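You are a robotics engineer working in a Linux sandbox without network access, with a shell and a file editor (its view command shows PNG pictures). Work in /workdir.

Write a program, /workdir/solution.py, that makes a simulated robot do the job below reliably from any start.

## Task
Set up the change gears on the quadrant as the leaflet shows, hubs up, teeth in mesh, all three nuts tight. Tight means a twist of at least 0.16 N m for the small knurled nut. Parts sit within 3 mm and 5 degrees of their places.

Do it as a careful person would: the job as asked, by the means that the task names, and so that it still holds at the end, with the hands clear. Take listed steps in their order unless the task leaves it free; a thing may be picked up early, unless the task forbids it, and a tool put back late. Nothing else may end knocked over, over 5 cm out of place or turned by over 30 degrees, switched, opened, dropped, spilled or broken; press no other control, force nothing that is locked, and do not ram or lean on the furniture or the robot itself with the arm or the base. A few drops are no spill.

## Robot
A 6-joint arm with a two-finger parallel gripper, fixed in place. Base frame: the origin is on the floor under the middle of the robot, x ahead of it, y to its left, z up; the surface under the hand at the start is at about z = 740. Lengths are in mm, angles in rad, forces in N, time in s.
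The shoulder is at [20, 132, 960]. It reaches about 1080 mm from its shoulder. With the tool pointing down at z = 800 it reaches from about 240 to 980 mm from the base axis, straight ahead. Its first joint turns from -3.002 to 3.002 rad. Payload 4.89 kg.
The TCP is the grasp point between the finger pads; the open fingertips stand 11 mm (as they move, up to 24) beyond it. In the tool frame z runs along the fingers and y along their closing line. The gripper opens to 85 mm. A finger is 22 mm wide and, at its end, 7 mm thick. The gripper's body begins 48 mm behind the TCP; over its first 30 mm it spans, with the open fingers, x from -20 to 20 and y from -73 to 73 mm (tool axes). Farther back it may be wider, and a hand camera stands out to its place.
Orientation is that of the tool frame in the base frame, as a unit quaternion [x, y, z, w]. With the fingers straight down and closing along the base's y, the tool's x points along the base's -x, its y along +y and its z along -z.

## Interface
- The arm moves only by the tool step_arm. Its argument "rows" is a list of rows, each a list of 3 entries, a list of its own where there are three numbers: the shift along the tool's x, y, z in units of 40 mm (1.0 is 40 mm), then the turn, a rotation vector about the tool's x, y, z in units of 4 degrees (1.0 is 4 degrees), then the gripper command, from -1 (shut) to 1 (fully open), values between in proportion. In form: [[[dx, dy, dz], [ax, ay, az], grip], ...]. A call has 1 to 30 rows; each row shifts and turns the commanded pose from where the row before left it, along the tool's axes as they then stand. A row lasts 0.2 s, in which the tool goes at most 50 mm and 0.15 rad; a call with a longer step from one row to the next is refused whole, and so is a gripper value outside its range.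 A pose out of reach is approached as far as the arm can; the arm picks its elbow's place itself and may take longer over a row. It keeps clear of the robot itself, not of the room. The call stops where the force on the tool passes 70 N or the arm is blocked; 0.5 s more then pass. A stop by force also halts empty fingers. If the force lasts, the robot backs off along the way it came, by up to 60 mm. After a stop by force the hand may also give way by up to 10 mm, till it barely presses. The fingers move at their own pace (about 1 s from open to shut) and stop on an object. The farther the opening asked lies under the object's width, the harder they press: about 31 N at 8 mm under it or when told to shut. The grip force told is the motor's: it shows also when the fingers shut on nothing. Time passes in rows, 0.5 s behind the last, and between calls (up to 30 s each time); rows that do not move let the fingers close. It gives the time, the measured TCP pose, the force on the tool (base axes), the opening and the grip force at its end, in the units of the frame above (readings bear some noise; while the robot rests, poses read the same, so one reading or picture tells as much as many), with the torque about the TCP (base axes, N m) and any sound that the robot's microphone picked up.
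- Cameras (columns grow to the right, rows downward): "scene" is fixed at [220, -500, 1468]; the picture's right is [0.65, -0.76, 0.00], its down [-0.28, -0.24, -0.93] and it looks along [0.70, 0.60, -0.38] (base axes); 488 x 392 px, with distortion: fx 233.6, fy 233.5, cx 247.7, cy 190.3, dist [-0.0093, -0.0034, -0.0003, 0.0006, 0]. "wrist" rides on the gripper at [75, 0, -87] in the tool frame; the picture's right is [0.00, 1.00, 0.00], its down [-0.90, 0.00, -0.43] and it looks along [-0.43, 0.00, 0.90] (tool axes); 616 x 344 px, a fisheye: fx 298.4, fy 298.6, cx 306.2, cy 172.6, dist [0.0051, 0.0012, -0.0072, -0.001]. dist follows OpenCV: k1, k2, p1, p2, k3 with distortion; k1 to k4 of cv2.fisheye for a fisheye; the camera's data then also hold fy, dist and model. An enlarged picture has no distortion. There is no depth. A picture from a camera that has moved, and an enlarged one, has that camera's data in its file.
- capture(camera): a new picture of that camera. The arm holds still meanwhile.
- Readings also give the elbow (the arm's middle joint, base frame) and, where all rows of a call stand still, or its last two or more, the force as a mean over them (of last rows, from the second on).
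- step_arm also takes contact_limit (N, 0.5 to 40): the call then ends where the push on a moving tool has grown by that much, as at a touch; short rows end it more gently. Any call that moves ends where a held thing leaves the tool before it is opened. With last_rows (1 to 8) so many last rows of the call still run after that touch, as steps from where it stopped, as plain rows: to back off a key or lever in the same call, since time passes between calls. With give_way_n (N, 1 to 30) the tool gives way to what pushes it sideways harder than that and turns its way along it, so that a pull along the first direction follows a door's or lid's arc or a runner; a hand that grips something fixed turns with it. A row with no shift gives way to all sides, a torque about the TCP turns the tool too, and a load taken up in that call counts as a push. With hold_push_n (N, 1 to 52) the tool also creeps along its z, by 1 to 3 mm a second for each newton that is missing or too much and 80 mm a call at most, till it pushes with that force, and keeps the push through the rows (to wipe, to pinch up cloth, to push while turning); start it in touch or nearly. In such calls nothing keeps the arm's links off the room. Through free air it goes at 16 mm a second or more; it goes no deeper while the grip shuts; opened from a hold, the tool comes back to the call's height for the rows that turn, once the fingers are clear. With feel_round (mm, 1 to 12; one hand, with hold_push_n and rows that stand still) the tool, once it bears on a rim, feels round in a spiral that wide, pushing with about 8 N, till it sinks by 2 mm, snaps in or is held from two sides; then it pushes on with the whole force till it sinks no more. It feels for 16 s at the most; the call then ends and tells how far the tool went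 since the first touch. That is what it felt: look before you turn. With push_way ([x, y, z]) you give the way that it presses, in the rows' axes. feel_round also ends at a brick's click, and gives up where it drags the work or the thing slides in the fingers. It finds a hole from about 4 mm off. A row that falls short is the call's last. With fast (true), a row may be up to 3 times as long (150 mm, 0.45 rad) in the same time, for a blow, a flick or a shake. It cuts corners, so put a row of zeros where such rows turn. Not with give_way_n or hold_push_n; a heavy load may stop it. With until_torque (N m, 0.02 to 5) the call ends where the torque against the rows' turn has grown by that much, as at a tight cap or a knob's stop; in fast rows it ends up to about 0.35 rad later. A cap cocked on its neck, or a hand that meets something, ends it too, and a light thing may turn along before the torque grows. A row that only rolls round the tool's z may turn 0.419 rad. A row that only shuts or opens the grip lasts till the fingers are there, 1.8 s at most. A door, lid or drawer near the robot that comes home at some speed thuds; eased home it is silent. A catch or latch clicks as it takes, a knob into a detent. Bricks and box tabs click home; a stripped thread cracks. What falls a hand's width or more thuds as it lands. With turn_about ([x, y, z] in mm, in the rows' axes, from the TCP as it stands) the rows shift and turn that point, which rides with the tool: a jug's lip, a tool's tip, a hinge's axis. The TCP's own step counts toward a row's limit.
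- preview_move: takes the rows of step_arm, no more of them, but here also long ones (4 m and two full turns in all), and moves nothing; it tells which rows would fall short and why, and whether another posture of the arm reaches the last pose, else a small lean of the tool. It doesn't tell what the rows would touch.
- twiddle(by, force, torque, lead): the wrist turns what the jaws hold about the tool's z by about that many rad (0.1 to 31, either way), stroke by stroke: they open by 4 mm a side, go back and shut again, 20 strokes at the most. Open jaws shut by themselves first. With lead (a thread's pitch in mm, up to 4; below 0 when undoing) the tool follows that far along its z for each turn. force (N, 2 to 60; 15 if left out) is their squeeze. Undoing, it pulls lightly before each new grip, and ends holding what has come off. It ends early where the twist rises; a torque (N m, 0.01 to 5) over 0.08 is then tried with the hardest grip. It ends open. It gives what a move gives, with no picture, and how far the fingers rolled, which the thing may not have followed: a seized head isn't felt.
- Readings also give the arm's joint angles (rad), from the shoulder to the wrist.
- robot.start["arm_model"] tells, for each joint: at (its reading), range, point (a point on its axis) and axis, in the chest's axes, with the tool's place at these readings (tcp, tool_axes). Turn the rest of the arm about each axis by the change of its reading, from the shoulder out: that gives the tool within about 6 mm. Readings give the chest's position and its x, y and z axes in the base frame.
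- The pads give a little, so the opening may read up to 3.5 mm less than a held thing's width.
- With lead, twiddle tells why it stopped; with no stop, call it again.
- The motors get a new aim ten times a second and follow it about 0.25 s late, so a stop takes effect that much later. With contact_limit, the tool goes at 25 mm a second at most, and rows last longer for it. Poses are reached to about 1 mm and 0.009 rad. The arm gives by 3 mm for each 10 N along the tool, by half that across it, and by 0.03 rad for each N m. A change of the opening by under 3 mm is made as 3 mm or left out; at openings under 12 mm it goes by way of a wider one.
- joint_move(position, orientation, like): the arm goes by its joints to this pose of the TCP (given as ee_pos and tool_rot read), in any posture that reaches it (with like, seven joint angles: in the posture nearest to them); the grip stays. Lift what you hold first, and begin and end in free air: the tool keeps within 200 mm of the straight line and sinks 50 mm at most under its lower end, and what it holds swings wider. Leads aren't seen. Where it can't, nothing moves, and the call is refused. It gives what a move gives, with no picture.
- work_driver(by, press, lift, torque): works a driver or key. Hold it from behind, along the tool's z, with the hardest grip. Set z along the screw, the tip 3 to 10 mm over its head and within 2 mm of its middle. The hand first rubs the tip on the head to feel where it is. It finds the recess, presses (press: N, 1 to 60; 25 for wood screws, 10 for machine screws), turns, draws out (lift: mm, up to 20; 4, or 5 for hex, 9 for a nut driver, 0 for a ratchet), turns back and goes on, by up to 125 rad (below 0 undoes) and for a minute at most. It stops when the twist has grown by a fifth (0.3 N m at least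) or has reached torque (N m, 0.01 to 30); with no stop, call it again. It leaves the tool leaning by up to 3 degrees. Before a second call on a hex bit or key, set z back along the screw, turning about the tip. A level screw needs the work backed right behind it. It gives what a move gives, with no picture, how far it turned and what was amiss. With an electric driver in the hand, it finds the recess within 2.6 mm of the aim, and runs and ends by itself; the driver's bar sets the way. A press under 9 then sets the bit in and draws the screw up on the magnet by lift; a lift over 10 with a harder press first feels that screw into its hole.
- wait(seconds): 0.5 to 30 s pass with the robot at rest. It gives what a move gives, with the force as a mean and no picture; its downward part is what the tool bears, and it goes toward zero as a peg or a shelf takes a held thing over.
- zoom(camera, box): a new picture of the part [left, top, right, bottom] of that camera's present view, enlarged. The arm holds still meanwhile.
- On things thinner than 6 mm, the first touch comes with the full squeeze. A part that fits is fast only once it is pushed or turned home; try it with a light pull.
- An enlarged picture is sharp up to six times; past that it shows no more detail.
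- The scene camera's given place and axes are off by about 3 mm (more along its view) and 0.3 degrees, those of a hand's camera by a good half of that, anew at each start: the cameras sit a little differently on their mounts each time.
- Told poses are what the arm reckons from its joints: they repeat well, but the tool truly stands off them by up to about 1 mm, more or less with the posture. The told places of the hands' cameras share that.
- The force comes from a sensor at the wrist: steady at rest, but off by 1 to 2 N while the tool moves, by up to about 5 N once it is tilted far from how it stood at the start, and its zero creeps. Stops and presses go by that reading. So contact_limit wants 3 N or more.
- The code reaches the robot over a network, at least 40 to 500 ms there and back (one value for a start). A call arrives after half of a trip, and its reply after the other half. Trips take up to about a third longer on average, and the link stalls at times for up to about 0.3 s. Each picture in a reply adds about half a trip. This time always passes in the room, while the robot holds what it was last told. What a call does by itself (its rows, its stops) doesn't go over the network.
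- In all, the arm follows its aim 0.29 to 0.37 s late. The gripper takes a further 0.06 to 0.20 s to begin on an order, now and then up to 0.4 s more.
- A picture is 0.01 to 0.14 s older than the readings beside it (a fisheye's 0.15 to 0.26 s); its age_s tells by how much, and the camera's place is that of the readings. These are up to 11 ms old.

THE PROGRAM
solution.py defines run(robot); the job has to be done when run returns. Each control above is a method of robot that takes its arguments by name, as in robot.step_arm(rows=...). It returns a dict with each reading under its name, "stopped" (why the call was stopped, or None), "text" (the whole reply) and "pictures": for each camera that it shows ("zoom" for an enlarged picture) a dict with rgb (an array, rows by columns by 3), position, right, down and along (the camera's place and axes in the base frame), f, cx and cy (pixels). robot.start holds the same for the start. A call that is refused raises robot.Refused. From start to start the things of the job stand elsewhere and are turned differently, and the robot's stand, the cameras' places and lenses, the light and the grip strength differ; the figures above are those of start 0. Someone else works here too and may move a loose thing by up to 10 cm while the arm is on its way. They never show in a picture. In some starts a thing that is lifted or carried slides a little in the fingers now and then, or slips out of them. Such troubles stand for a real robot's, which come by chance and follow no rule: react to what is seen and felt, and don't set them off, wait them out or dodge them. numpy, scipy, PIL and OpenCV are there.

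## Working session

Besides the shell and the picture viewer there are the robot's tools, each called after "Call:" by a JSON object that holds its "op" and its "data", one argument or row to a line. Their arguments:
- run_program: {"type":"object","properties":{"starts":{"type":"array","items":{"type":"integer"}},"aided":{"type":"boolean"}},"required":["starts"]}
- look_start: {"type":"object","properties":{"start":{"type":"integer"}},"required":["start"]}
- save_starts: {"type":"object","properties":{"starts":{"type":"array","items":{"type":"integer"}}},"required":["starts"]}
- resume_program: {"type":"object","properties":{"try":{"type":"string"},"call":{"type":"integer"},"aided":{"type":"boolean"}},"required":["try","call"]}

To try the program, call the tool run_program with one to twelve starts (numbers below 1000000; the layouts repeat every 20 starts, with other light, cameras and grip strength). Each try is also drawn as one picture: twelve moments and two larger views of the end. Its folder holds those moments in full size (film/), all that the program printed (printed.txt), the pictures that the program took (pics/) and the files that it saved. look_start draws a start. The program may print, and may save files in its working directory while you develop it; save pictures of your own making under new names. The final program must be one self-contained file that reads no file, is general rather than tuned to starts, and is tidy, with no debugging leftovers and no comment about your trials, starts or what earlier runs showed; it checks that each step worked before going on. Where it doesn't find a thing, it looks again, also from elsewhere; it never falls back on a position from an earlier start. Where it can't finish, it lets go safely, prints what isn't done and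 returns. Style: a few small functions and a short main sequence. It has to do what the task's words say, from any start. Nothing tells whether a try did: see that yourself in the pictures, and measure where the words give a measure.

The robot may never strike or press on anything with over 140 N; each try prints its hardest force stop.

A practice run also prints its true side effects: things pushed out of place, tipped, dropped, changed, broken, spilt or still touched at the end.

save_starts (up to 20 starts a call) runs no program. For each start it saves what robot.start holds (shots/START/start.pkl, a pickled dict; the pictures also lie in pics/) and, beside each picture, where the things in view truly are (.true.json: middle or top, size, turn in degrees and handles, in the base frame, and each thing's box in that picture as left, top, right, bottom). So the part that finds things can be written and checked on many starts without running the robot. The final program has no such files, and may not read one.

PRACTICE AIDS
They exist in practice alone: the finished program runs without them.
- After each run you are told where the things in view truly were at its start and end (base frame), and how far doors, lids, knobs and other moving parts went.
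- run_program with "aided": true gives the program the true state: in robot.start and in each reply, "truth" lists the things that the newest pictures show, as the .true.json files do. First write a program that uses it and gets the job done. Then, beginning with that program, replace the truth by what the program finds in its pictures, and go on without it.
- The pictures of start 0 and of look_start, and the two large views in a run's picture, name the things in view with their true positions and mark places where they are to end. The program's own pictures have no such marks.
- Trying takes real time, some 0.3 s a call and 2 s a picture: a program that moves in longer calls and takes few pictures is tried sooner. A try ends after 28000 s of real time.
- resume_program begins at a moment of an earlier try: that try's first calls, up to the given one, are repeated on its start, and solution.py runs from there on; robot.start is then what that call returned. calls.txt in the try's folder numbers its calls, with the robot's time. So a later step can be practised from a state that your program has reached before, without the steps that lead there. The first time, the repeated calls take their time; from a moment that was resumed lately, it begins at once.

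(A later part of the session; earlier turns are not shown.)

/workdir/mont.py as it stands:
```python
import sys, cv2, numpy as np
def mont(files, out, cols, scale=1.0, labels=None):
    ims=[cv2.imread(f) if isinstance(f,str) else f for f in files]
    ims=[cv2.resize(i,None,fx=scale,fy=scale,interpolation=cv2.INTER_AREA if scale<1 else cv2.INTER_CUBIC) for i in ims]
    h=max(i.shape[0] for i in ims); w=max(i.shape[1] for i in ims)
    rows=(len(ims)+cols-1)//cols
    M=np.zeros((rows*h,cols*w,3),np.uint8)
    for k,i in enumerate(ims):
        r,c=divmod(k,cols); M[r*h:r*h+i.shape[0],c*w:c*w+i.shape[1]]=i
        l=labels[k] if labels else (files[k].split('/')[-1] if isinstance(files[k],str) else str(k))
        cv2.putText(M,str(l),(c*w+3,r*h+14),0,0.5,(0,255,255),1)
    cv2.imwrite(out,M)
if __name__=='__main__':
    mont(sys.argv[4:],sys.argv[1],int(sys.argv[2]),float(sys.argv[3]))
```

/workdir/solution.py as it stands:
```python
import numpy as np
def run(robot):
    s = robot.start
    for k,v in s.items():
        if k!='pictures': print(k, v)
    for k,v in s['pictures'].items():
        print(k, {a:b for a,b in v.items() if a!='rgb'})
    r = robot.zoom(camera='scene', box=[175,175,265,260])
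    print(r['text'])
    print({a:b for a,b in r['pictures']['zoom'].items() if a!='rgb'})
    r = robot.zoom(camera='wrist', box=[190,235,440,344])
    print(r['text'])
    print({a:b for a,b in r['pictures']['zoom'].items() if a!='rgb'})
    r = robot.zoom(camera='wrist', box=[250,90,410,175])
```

View /workdir/v/w0.png

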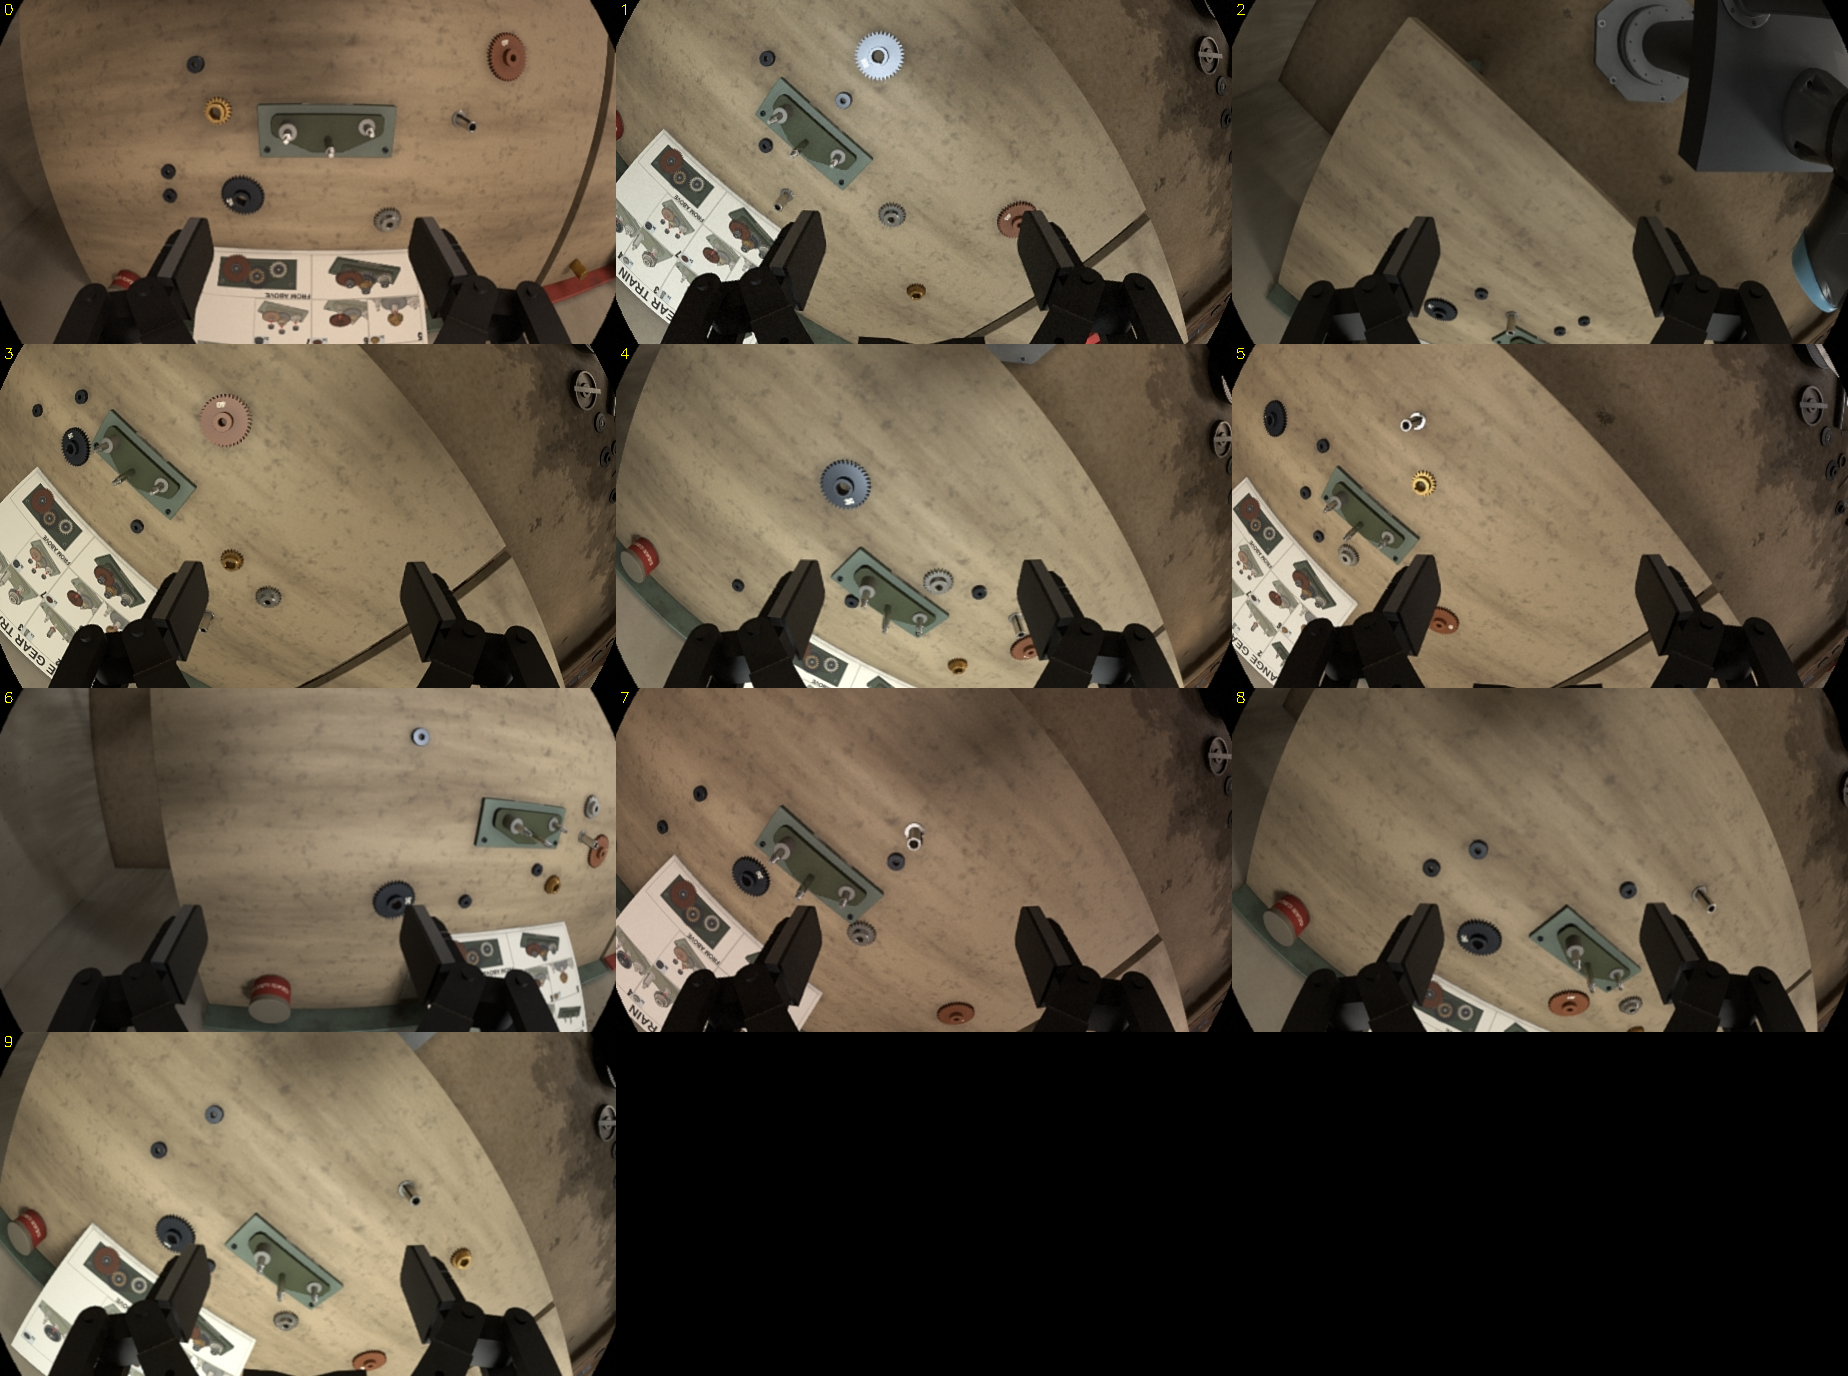

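View /workdir/v/w1.png

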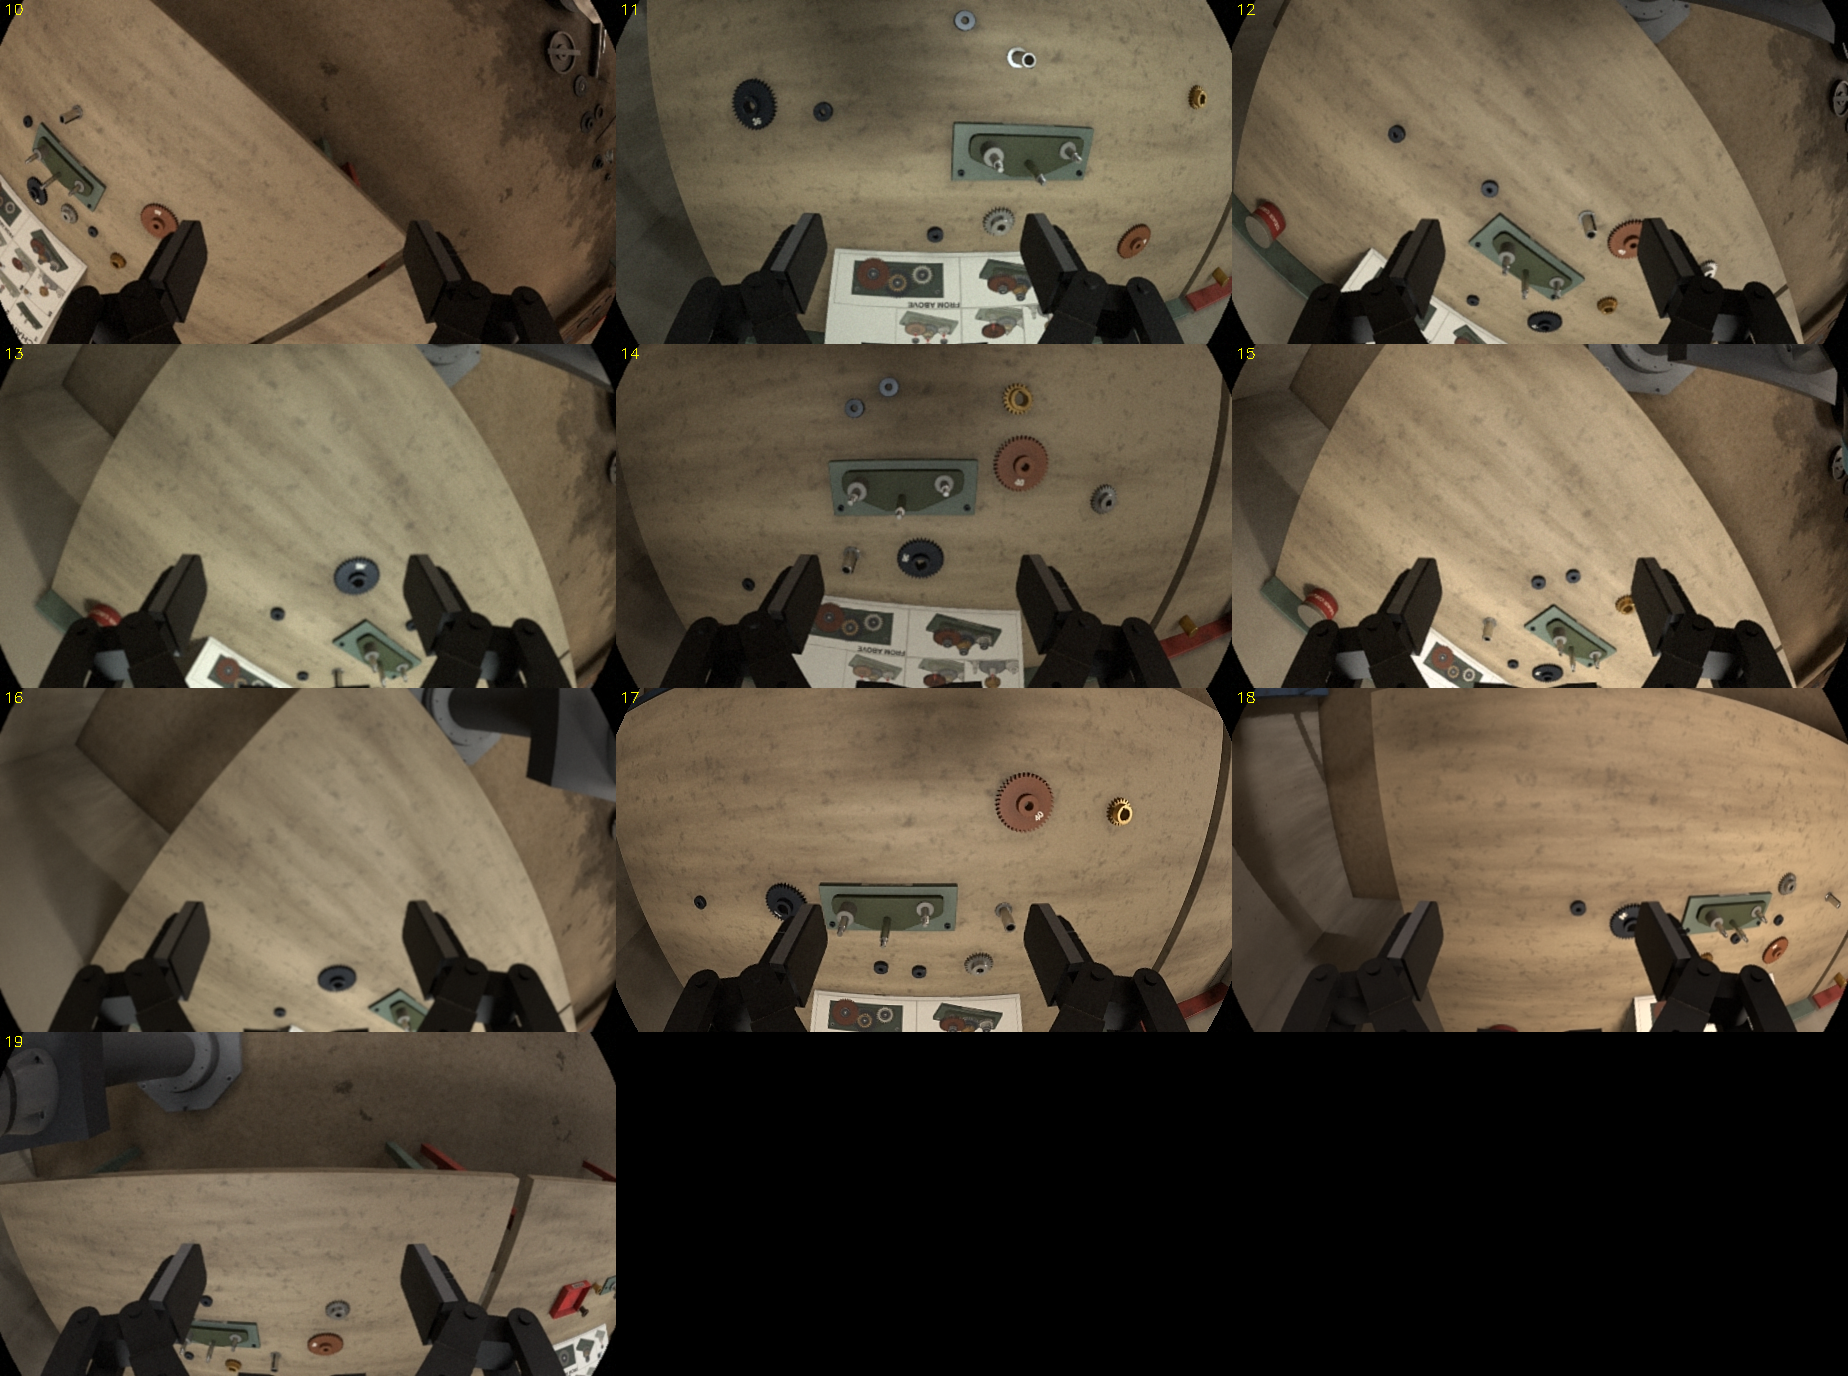

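View /workdir/v/s0.png

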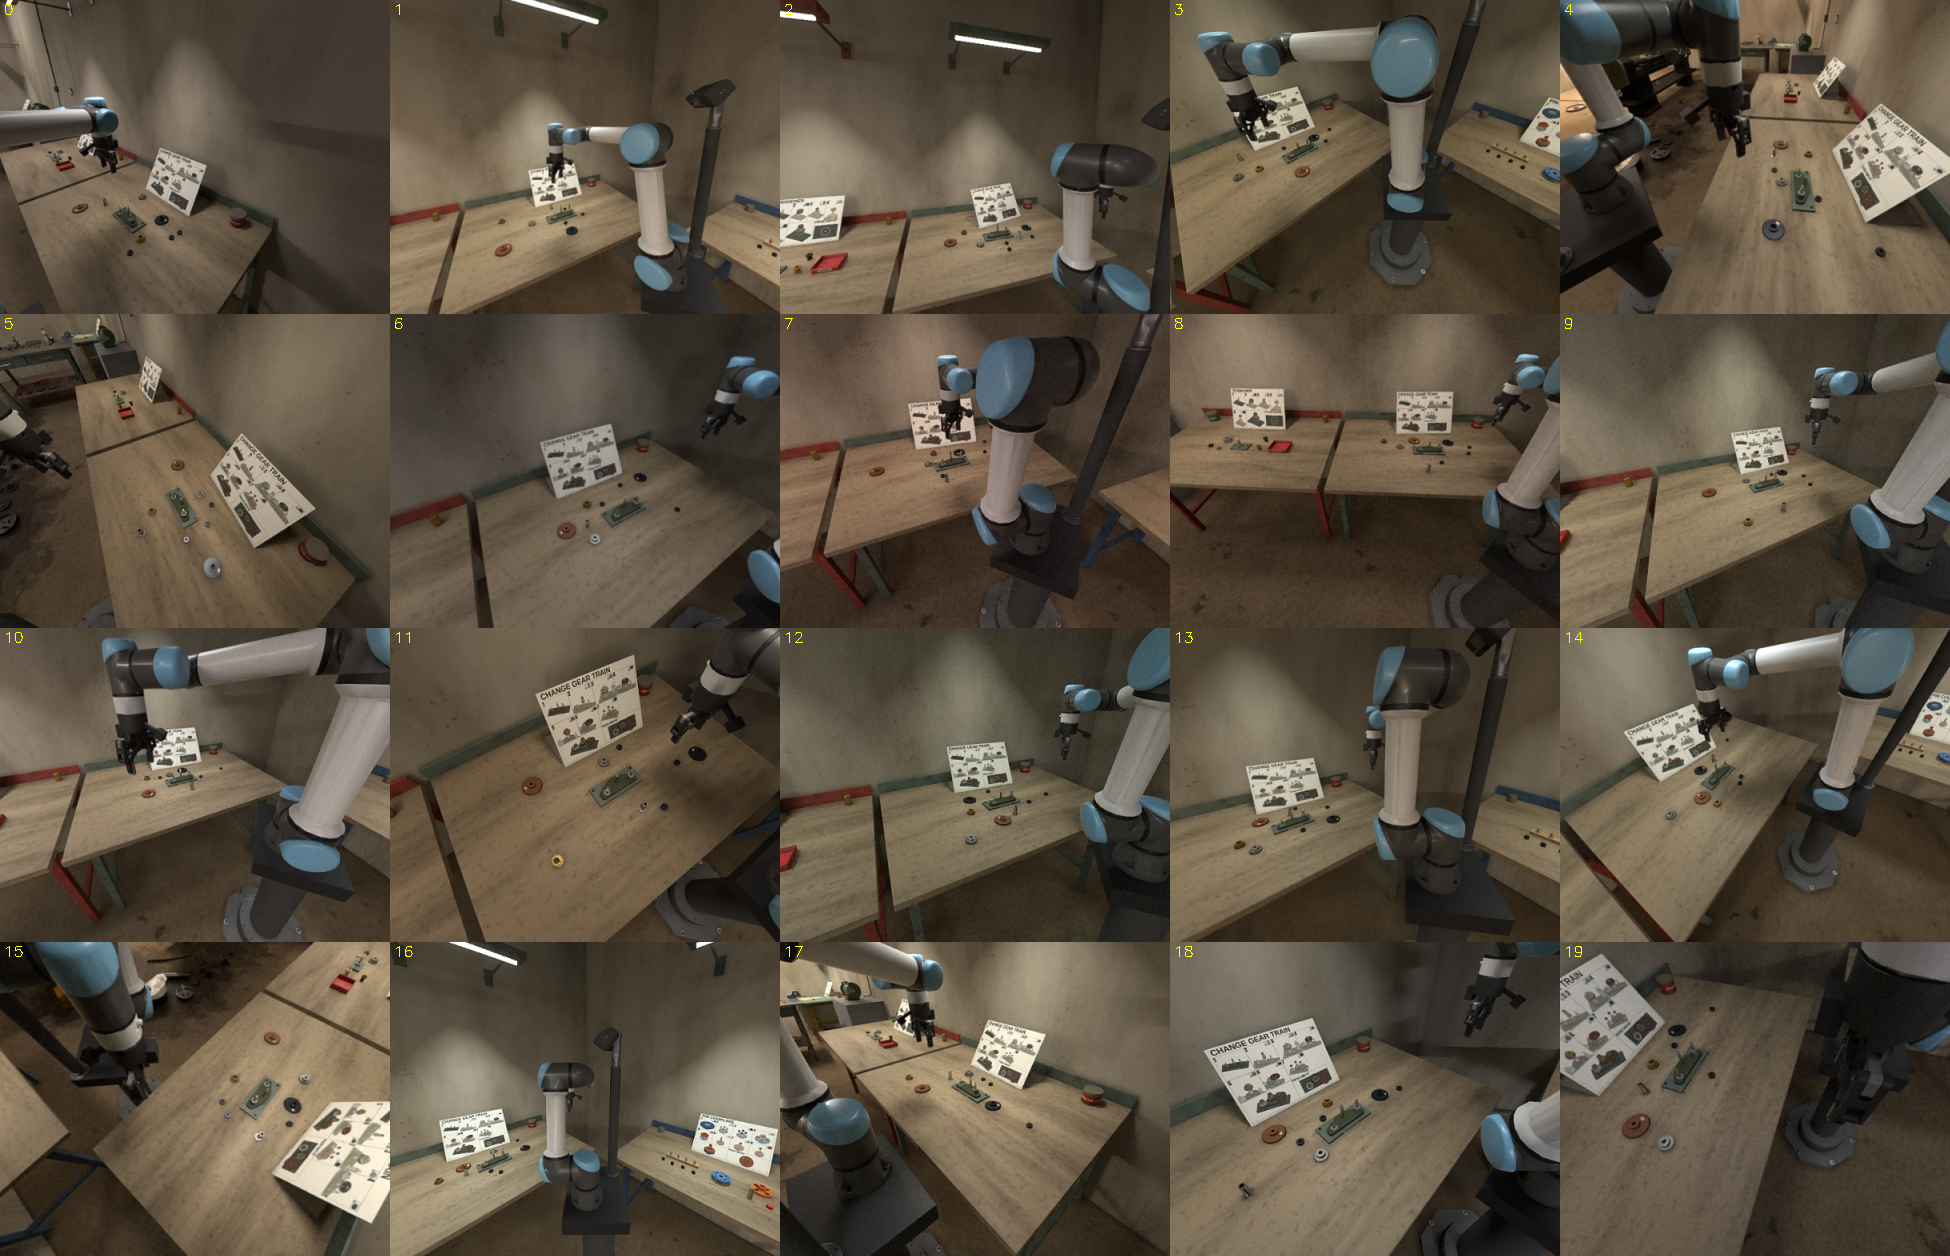

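```bash
cd /workdir; python3 - <<'EOF'
import json,pickle,numpy as np
for i in range(20):
    th={}
    for c in ('scene','wrist'):
        for t in json.load(open(f'shots/{i}/pics/000_{c}.true.json'))['things']:
            th[(t['name'],tuple(t['centre']))]=t
    print(i,len(th),' '.join(f"{k[0].split()[0][:4]}({int(k[1][0])},{int(k[1][1])},{int(k[1][2])})" for k in sorted(th)), set(t['tilt'] for t in th.values()))
    s=pickle.load(open(f'shots/{i}/start.pkl','rb'))
print(s.keys())
print({k:(t['size']) for k,t in th.items()})
EOF
python3 -c "import cv2, scipy, numpy; print(cv2.__version__, scipy.__version__, numpy.__version__)"; pip list 2>/dev/null
```

```text
0 8 blac(697,169,751) brig(748,425,751) bron(548,142,751) brow(441,611,751) keye(557,531,764) smal(474,113,746) smal(651,39,746) smal(699,31,746) {0}
1 8 blac(576,-212,751) brig(859,-204,751) bron(1066,-161,751) brow(874,38,751) keye(821,-408,764) smal(564,-401,746) smal(644,-272,746) smal(717,-429,746) {0}
2 8 blac(518,-645,751) brig(726,-287,751) bron(894,-347,751) brow(909,-206,751) keye(527,-490,764) smal(452,-545,746) smal(545,-335,746) smal(582,-386,746) {0}
3 8 blac(620,-447,751) brig(940,-87,751) bron(853,-149,751) brow(603,-136,751) keye(1003,-226,764) smal(529,-412,746) smal(530,-550,746) smal(785,-333,746) {0}
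4 8 blac(459,-427,751) brig(631,-289,751) bron(869,-238,751) brow(823,-85,751) keye(730,-135,764) smal(656,-216,746) smal(660,-682,746) smal(678,-443,746) {0}
5 8 blac(484,-537,751) brig(790,-411,751) bron(639,-204,751) brow(955,-228,751) keye(535,-204,764) smal(557,-405,746) smal(647,-483,746) smal(747,-482,746) {0}
6 8 blac(777,-27,751) brig(578,411,751) bron(757,345,751) brow(677,495,751) keye(647,408,764) smal(508,-17,746) smal(722,279,746) smal(785,116,746) {0}
7 8 blac(614,-500,751) brig(722,-311,751) bron(757,-420,751) brow(957,-132,751) keye(539,-217,764) smal(460,-571,746) smal(512,-696,746) smal(584,-245,746) {0}
8 8 blac(665,-519,751) brig(859,-228,751) bron(978,-189,751) brow(841,-360,751) keye(586,-155,764) smal(506,-504,746) smal(534,-578,746) smal(572,-286,746) {0}
9 8 blac(570,-527,751) brig(771,-339,751) bron(623,-7,751) brow(925,-147,751) keye(486,-141,764) smal(370,-430,746) smal(419,-527,746) smal(634,-475,746) {0}
10 8 blac(727,-513,751) brig(781,-413,751) bron(905,-310,751) brow(785,-157,751) keye(554,-297,764) smal(450,-643,746) smal(556,-465,746) smal(825,-353,746) {0}
11 9 blac(556,-178,751) brig(750,185,751) bron(516,547,751) brow(817,491,751) keye(500,186,764) leaf(909,124,873) smal(457,116,746) smal(573,-69,746) smal(773,85,746) {0}
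12 8 blac(778,-339,751) brig(647,-4,751) bron(722,-211,751) brow(550,-193,751) keye(503,-274,764) smal(356,-563,746) smal(447,-426,746) smal(707,-486,746) {0}
13 8 blac(535,-370,751) brig(796,-81,751) bron(890,-99,751) brow(924,-288,751) keye(802,-383,764) smal(616,-502,746) smal(656,-249,746) smal(811,-459,746) {0}
14 9 blac(754,185,751) brig(647,487,751) bron(502,316,751) brow(595,330,751) keye(747,72,764) leaf(950,154,873) smal(491,144,746) smal(517,98,746) smal(824,-151,746) {0}
15 8 blac(829,-385,751) brig(923,-264,751) bron(603,-235,751) brow(839,-7,751) keye(653,-506,764) smal(529,-346,746) smal(543,-407,746) smal(790,-466,746) {0}
16 8 blac(556,-511,751) brig(782,-461,751) bron(936,-150,751) brow(879,-274,751) keye(814,-212,764) smal(608,-235,746) smal(667,-627,746) smal(677,-244,746) {0}
17 8 blac(629,39,751) brig(757,364,751) bron(469,563,751) brow(465,402,751) keye(641,392,764) smal(638,-161,746) smal(764,188,746) smal(773,257,746) {0}
18 8 blac(640,0,751) brig(572,359,751) bron(759,197,751) brow(765,428,751) keye(620,573,764) smal(607,-96,746) smal(666,380,746) smal(702,260,746) {0}
19 8 blac(782,78,751) brig(543,538,751) bron(762,284,751) brow(662,517,751) keye(713,398,764) smal(527,263,746) smal(702,-110,746) smal(741,166,746) {0}
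dict_keys(['stopped', 'text', 't', 'ee_pos', 'tool_rot', 'wrist_force', 'ft_torque', 'gripper_width', 'grasp_force', 'joint angles', 'elbow', 'chest position', 'chest axes', 'pictures', 'arm_model'])
{('keyed sleeve', (713.0, 398.0, 764.0)): [28.0, 28.0, 48.0], ('bright steel gear', (543.0, 538.0, 751.0)): [52.0, 52.0, 22.0], ('black keyed gear', (782.0, 78.0, 751.0)): [76.0, 76.0, 22.0], ('bronze keyed gear', (762.0, 284.0, 751.0)): [44.0, 44.0, 22.0], ('brown fibre gear', (662.0, 517.0, 751.0)): [84.0, 84.0, 22.0], ('small knurled nut', (702.0, -110.0, 746.0)): [26.0, 26.0, 12.0], ('small knurled nut', (527.0, 263.0, 746.0)): [26.0, 26.0, 12.0], ('small knurled nut', (741.0, 166.0, 746.0)): [26.0, 26.0, 12.0]}
4.12.0 1.16.1 2.3.5
```

```bash
cd /workdir; cat > base.py <<'EOF'
import numpy as np, cv2, pickle, time
from scipy.spatial.transform import Rotation as Rot

def down(yaw, lean=0.0):
    """Tool pointing down; yaw 0: camera on the robot's side. lean>0 tips the fingers away from the camera."""
    R0 = np.array([[-1,0,0],[0,1,0],[0,0,-1.]])
    return Rot.from_euler('z', yaw).as_matrix() @ Rot.from_euler('y', -lean).as_matrix() @ R0

class Arm:
    def __init__(s, robot):
        s.robot=robot; s.grip=1.0; s.note(robot.start); s.log=[]
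    def note(s, r):
        s.r=r
        if 'ee_pos' in r:
            s.p=np.array(r['ee_pos'],float); s.R=Rot.from_quat(r['tool_rot']).as_matrix()
        return r
    def rows(s, p, R, step=40., turn=0.12):
        dp=np.asarray(p,float)-s.p; rv=Rot.from_matrix(s.R.T@R).as_rotvec()
        n=int(max(1,np.ceil(np.linalg.norm(dp)/step),np.ceil(np.linalg.norm(rv)/turn)))
        out=[]; Rk=s.R
        for k in range(n):
            out.append([(Rk.T@dp/n/40).tolist(),(np.degrees(rv)/n/4).tolist(),s.grip])
            Rk=Rk@Rot.from_rotvec(rv/n).as_matrix()
        return out
    def go(s,p,R=None,step=40.,**kw):
        R=s.R if R is None else R
        rows=s.rows(p,R,step)
        for k in range(0,len(rows),30):
            r=s.note(s.robot.step_arm(rows=rows[k:k+30],**kw))
            if r['stopped']: break
        return r
    def zoom(s,pt,half,tag=''):
        c=s.r['pictures']['wrist'] if 'wrist' in s.r.get('pictures',{}) else None
        cam=s.cam()
        u,v=project(cam,pt)
        h=cam['f']*half/np.linalg.norm(np.asarray(pt)-cam['position'])
        box=[max(0,u-h),max(0,v-h),min(616,u+h),min(344,v+h)]
        r=s.robot.zoom(camera='wrist',box=[int(round(b)) for b in box])
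        z=r['pictures']['zoom']; s.log.append((tag,z,s.p.copy(),s.R.copy()))
        return z
    def cam(s):
        st=s.robot.start; c=dict(st['pictures']['wrist'])
        R0=Rot.from_quat(st['tool_rot']).as_matrix(); p0=np.array(st['ee_pos'])
        T=s.R@R0.T
        c['position']=s.p+T@(c['position']-p0)
        for k in ('right','down','along'): c[k]=T@c[k]
        return c

def project(c,P):
    d=np.asarray(P,float)-c['position']
    x,y,z=d@c['right'],d@c['down'],d@c['along']
    if c.get('model')=='fisheye':
        r=np.hypot(x,y)+1e-9; th=np.arctan2(r,z); k=c['dist']
        td=th*(1+k[0]*th**2+k[1]*th**4+k[2]*th**6+k[3]*th**8)
        return np.stack([c['cx']+c['f']*td*x/r,c['cy']+c['fy']*td*y/r],-1)
    return np.stack([c['cx']+c['f']*x/z,c['cy']+c['f']*y/z],-1)
EOF
cat base.py > solution.py; cat >> solution.py <<'EOF'

def aim(a, pt, dist, yaw, lean, R=None):
    R=down(yaw,lean)
    along=R@np.array([-0.43,0,0.90]); along/=np.linalg.norm(along)
    cp=np.asarray(pt)-along*dist
    p=cp-R@np.array([75,0,-87.])
    r=a.go(p,R)
    print('want',p.round(1),'got',a.p,r['stopped'],list(r['pictures']), r['t'], r['joint angles'])
    return r

def run(robot):
    a=Arm(robot)
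    T={t['name']:np.array(t['centre']) for t in robot.start['truth']}
    r=a.go(a.p+[0,0,-10]); print(r['text']); print(r.keys())
    # leaflet
    aim(a,[920,290,873],330,0,np.radians(65))
    r=robot.capture(camera='wrist'); print(r['text'],r.keys())
    for b in ([150,30,310,190],[300,30,460,190],[150,150,310,310],[300,150,460,310]):
        robot.zoom(camera='wrist',box=b)
    a.go([560,280,1000],down(0))
    for n in ['keyed sleeve','bright steel gear','black keyed gear','bronze keyed gear','brown fibre gear','small knurled nut']:
        a.go([*a.p[:2],900])
        aim(a,T[n],190,0,np.radians(-25.5))
        a.zoom(T[n],48 if 'gear' in n else 32,n)
        aim(a,T[n],200,0,np.radians(15))
        a.zoom(T[n],48 if 'gear' in n else 32,n)
    a.go([*a.p[:2],950])
    aim(a,[585,305,770],260,0,np.radians(-25.5))
    a.zoom([585,305,770],100,'q')
    aim(a,[585,305,780],240,0,np.radians(25))
    a.zoom([585,305,780],100,'q')
    for y in (250,305,360): a.zoom([595,y,790],42,'q')
    pickle.dump(a.log,open('log.pkl','wb'))
EOF
```

```text
(no output)
```

Call:
{"op": "run_program", "data": {
  "starts": [0],
  "aided": true
}}

```text
start 0: the program ran to its end; ended at 51 s after 46 calls; force stops 0; side effects: none; picture: runs/003_start0/film.png
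truly, at the start (base frame, mm): keyed sleeve middle [557.0, 531.0, 764.0], turned -141.0 degrees; bright steel gear middle [748.0, 425.0, 751.0], turned -160.0 degrees; black keyed gear middle [697.0, 169.0, 751.0], turned 24.0 degrees; bronze keyed gear middle [548.0, 142.0, 751.0], turned 32.0 degrees; brown fibre gear middle [441.0, 611.0, 751.0], turned -63.0 degrees; small knurled nut middle [474.0, 113.0, 746.0], turned -73.0 degrees; small knurled nut middle [699.0, 31.0, 746.0], turned -20.0 degrees; small knurled nut middle [651.0, 39.0, 746.0], turned 99.0 degrees
truly, at the end (base frame, mm): keyed sleeve middle [557.0, 531.0, 764.0], turned -141.0 degrees; bright steel gear middle [748.0, 425.0, 751.0], turned -160.0 degrees; black keyed gear middle [697.0, 169.0, 751.0], turned 24.0 degrees; bronze keyed gear middle [548.0, 142.0, 751.0], turned 32.0 degrees; brown fibre gear middle [441.0, 611.0, 751.0], turned -63.0 degrees; small knurled nut middle [474.0, 113.0, 746.0], turned -73.0 degrees; small knurled nut middle [699.0, 31.0, 746.0], turned -20.0 degrees; small knurled nut middle [651.0, 39.0, 746.0], turned 99.0 degrees; leaflet middle [914.0, 287.0, 873.0], turned -91.0 degrees
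t: 0.9
ee_pos: [521.0, 280.0, 1084.6]
tool_rot: [0.0, 1.0, 0.0, 0.0]
wrist_force: [-0.6, 0.0, 0.4]
ft_torque: [-0.01, -0.08, 0.02]
gripper_width: 85.1
grasp_force: 0.0
joint angles: [0.295, 0.08, 0.0, 1.637, 1.717, 1.571, 0.295]
elbow: [90.9, 17.0, 1384.0]
joints allow a turn about the tool's z of: [2.618, -3.316]
chest position: [-0.0, 0.1, 959.7]
chest axes: [[1.0, 0.0, 0.0], [0.0, 1.0, 0.0], [0.0, 0.0, 1.0]]
dict_keys(['stopped', 'text', 't', 'ee_pos', 'tool_rot', 'wrist_force', 'ft_torque', 'gripper_width', 'grasp_force', 'joint angles', 'elbow', "joints allow a turn about the tool's z of", 'chest position', 'chest axes', 'truth', 'pictures'])
want [700.6 290.  901.1] got [699.9 289.9 901.1] None [] 3.6 [0.337, 0.745, 0.0, 1.976, 3.828, 1.874, 0.15]
taken dict_keys(['stopped', 'text', 'taken', 'truth', 'pictures'])
want [587.1 531.  843.2] got [586.7 530.2 844.2] None [] 11.2 [0.536, 0.942, 0.0, 0.909, 1.463, 1.351, 0.49]
want [522.  531.  851.4] got [522.4 531.1 851.3] None [] 13.2 [0.723, 0.614, 0.0, 1.623, 2.436, 1.744, 0.703]
want [778.1 425.  830.2] got [765.3 427.8 831.5] None [] 17.9 [0.34, 1.367, 0.0, 0.087, 1.068, 1.429, 0.316]
want [713.  425.  838.4] got [713.  425.1 839.1] None [] 20.0 [0.44, 0.761, 0.0, 1.405, 2.403, 1.682, 0.426]
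want [727.1 169.  830.2] got [727.7 168.5 829.5] None [] 23.3 [0.044, 0.866, 0.0, 1.082, 1.503, 1.546, 0.038]
want [662.  169.  838.4] got [661.8 169.5 838.2] None [] 25.3 [0.066, 0.469, 0.0, 1.946, 2.677, 1.59, 0.065]
want [578.1 142.  830.2] got [578.4 141.7 830.8] None [] 28.3 [0.01, 0.536, 0.0, 1.67, 1.766, 1.562, 0.009]
want [513.  142.  838.4] got [512.9 142.1 838.6] None [] 30.4 [0.019, 0.201, 0.0, 2.37, 2.833, 1.574, 0.019]
want [471.1 611.  830.2] got [470.  610.7 829.1] None [] 35.5 [0.702, 0.89, 0.0, 1.063, 1.599, 1.29, 0.653]
want [406.  611.  838.4] got [406.5 610.6 839.1] None [] 37.5 [0.935, 0.641, 0.0, 1.602, 2.402, 1.778, 0.922]
want [681.1  39.  825.2] got [683.6  40.1 826.4] None [] 42.9 [-0.129, 0.728, 0.0, 1.347, 1.635, 1.628, -0.12]
want [616.   39.  833.4] got [615.8  39.3 833.3] None [] 44.9 [-0.194, 0.358, 0.0, 2.157, 2.777, 1.524, -0.192]
want [615.1 305.  919.2] got [616.  305.2 919.8] None [] 48.5 [0.248, 0.63, 0.0, 1.262, 1.464, 1.463, 0.229]
want [504.5 305.  885.4] got [505.  304.  886.1] None [] 50.9 [0.428, 0.241, 0.0, 2.225, 2.864, 1.745, 0.394]
```

```bash
cd /workdir; d=$(ls -d runs/* | tail -1); ls $d/pics/*.png | xargs -n1 basename | tr '\n' ' '; cat $d/printed.txt | cut -c1-250
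```

```text
000_scene.png 000_wrist.png 003_wrist.png 004_zoom.png 005_zoom.png 006_zoom.png 007_zoom.png 012_zoom.png 015_zoom.png 018_zoom.png 021_zoom.png 024_zoom.png 027_zoom.png 030_zoom.png 033_zoom.png 037_zoom.png 039_zoom.png 043_zoom.png 045_zoom.png 049_zoom.png 051_zoom.png 052_zoom.png 053_zoom.png 054_zoom.png t: 0.9
ee_pos: [521.0, 280.0, 1084.6]
tool_rot: [0.0, 1.0, 0.0, 0.0]
wrist_force: [-0.6, 0.0, 0.4]
ft_torque: [-0.01, -0.08, 0.02]
gripper_width: 85.1
grasp_force: 0.0
joint angles: [0.295, 0.08, 0.0, 1.637, 1.717, 1.571, 0.295]
elbow: [90.9, 17.0, 1384.0]
joints allow a turn about the tool's z of: [2.618, -3.316]
chest position: [-0.0, 0.1, 959.7]
chest axes: [[1.0, 0.0, 0.0], [0.0, 1.0, 0.0], [0.0, 0.0, 1.0]]
dict_keys(['stopped', 'text', 't', 'ee_pos', 'tool_rot', 'wrist_force', 'ft_torque', 'gripper_width', 'grasp_force', 'joint angles', 'elbow', "joints allow a turn about the tool's z of", 'chest position', 'chest axes', 'truth', 'pictures'])
want [700.6 290.  901.1] got [699.9 289.9 901.1] None [] 3.6 [0.337, 0.745, 0.0, 1.976, 3.828, 1.874, 0.15]
taken dict_keys(['stopped', 'text', 'taken', 'truth', 'pictures'])
want [587.1 531.  843.2] got [586.7 530.2 844.2] None [] 11.2 [0.536, 0.942, 0.0, 0.909, 1.463, 1.351, 0.49]
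want [522.  531.  851.4] got [522.4 531.1 851.3] None [] 13.2 [0.723, 0.614, 0.0, 1.623, 2.436, 1.744, 0.703]
want [778.1 425.  830.2] got [765.3 427.8 831.5] None [] 17.9 [0.34, 1.367, 0.0, 0.087, 1.068, 1.429, 0.316]
want [713.  425.  838.4] got [713.  425.1 839.1] None [] 20.0 [0.44, 0.761, 0.0, 1.405, 2.403, 1.682, 0.426]
want [727.1 169.  830.2] got [727.7 168.5 829.5] None [] 23.3 [0.044, 0.866, 0.0, 1.082, 1.503, 1.546, 0.038]
want [662.  169.  838.4] got [661.8 169.5 838.2] None [] 25.3 [0.066, 0.469, 0.0, 1.946, 2.677, 1.59, 0.065]
want [578.1 142.  830.2] got [578.4 141.7 830.8] None [] 28.3 [0.01, 0.536, 0.0, 1.67, 1.766, 1.562, 0.009]
want [513.  142.  838.4] got [512.9 142.1 838.6] None [] 30.4 [0.019, 0.201, 0.0, 2.37, 2.833, 1.574, 0.019]
want [471.1 611.  830.2] got [470.  610.7 829.1] None [] 35.5 [0.702, 0.89, 0.0, 1.063, 1.599, 1.29, 0.653]
want [406.  611.  838.4] got [406.5 610.6 839.1] None [] 37.5 [0.935, 0.641, 0.0, 1.602, 2.402, 1.778, 0.922]
want [681.1  39.  825.2] got [683.6  40.1 826.4] None [] 42.9 [-0.129, 0.728, 0.0, 1.347, 1.635, 1.628, -0.12]
want [616.   39.  833.4] got [615.8  39.3 833.3] None [] 44.9 [-0.194, 0.358, 0.0, 2.157, 2.777, 1.524, -0.192]
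want [615.1 305.  919.2] got [616.  305.2 919.8] None [] 48.5 [0.248, 0.63, 0.0, 1.262, 1.464, 1.463, 0.229]
want [504.5 305.  885.4] got [505.  304.  886.1] None [] 50.9 [0.428, 0.241, 0.0, 2.225, 2.864, 1.745, 0.394]
```

```bash
cd /workdir; d=runs/003_start0/pics; python3 mont.py v/a.png 2 1 $d/004_zoom.png $d/005_zoom.png $d/006_zoom.png $d/007_zoom.png; python3 mont.py v/b.png 3 1 $d/012_zoom.png $d/018_zoom.png $d/024_zoom.png $d/015_zoom.png $d/021_zoom.png $d/027_zoom.png;  python3 mont.py v/c.png 3 1 $d/030_zoom.png $d/037_zoom.png $d/043_zoom.png $d/033_zoom.png $d/039_zoom.png $d/045_zoom.png; python3 mont.py v/d.png 3 1 $d/049_zoom.png $d/051_zoom.png $d/003_wrist.png $d/052_zoom.png $d/053_zoom.png $d/054_zoom.png
```

```text
(no output)
```

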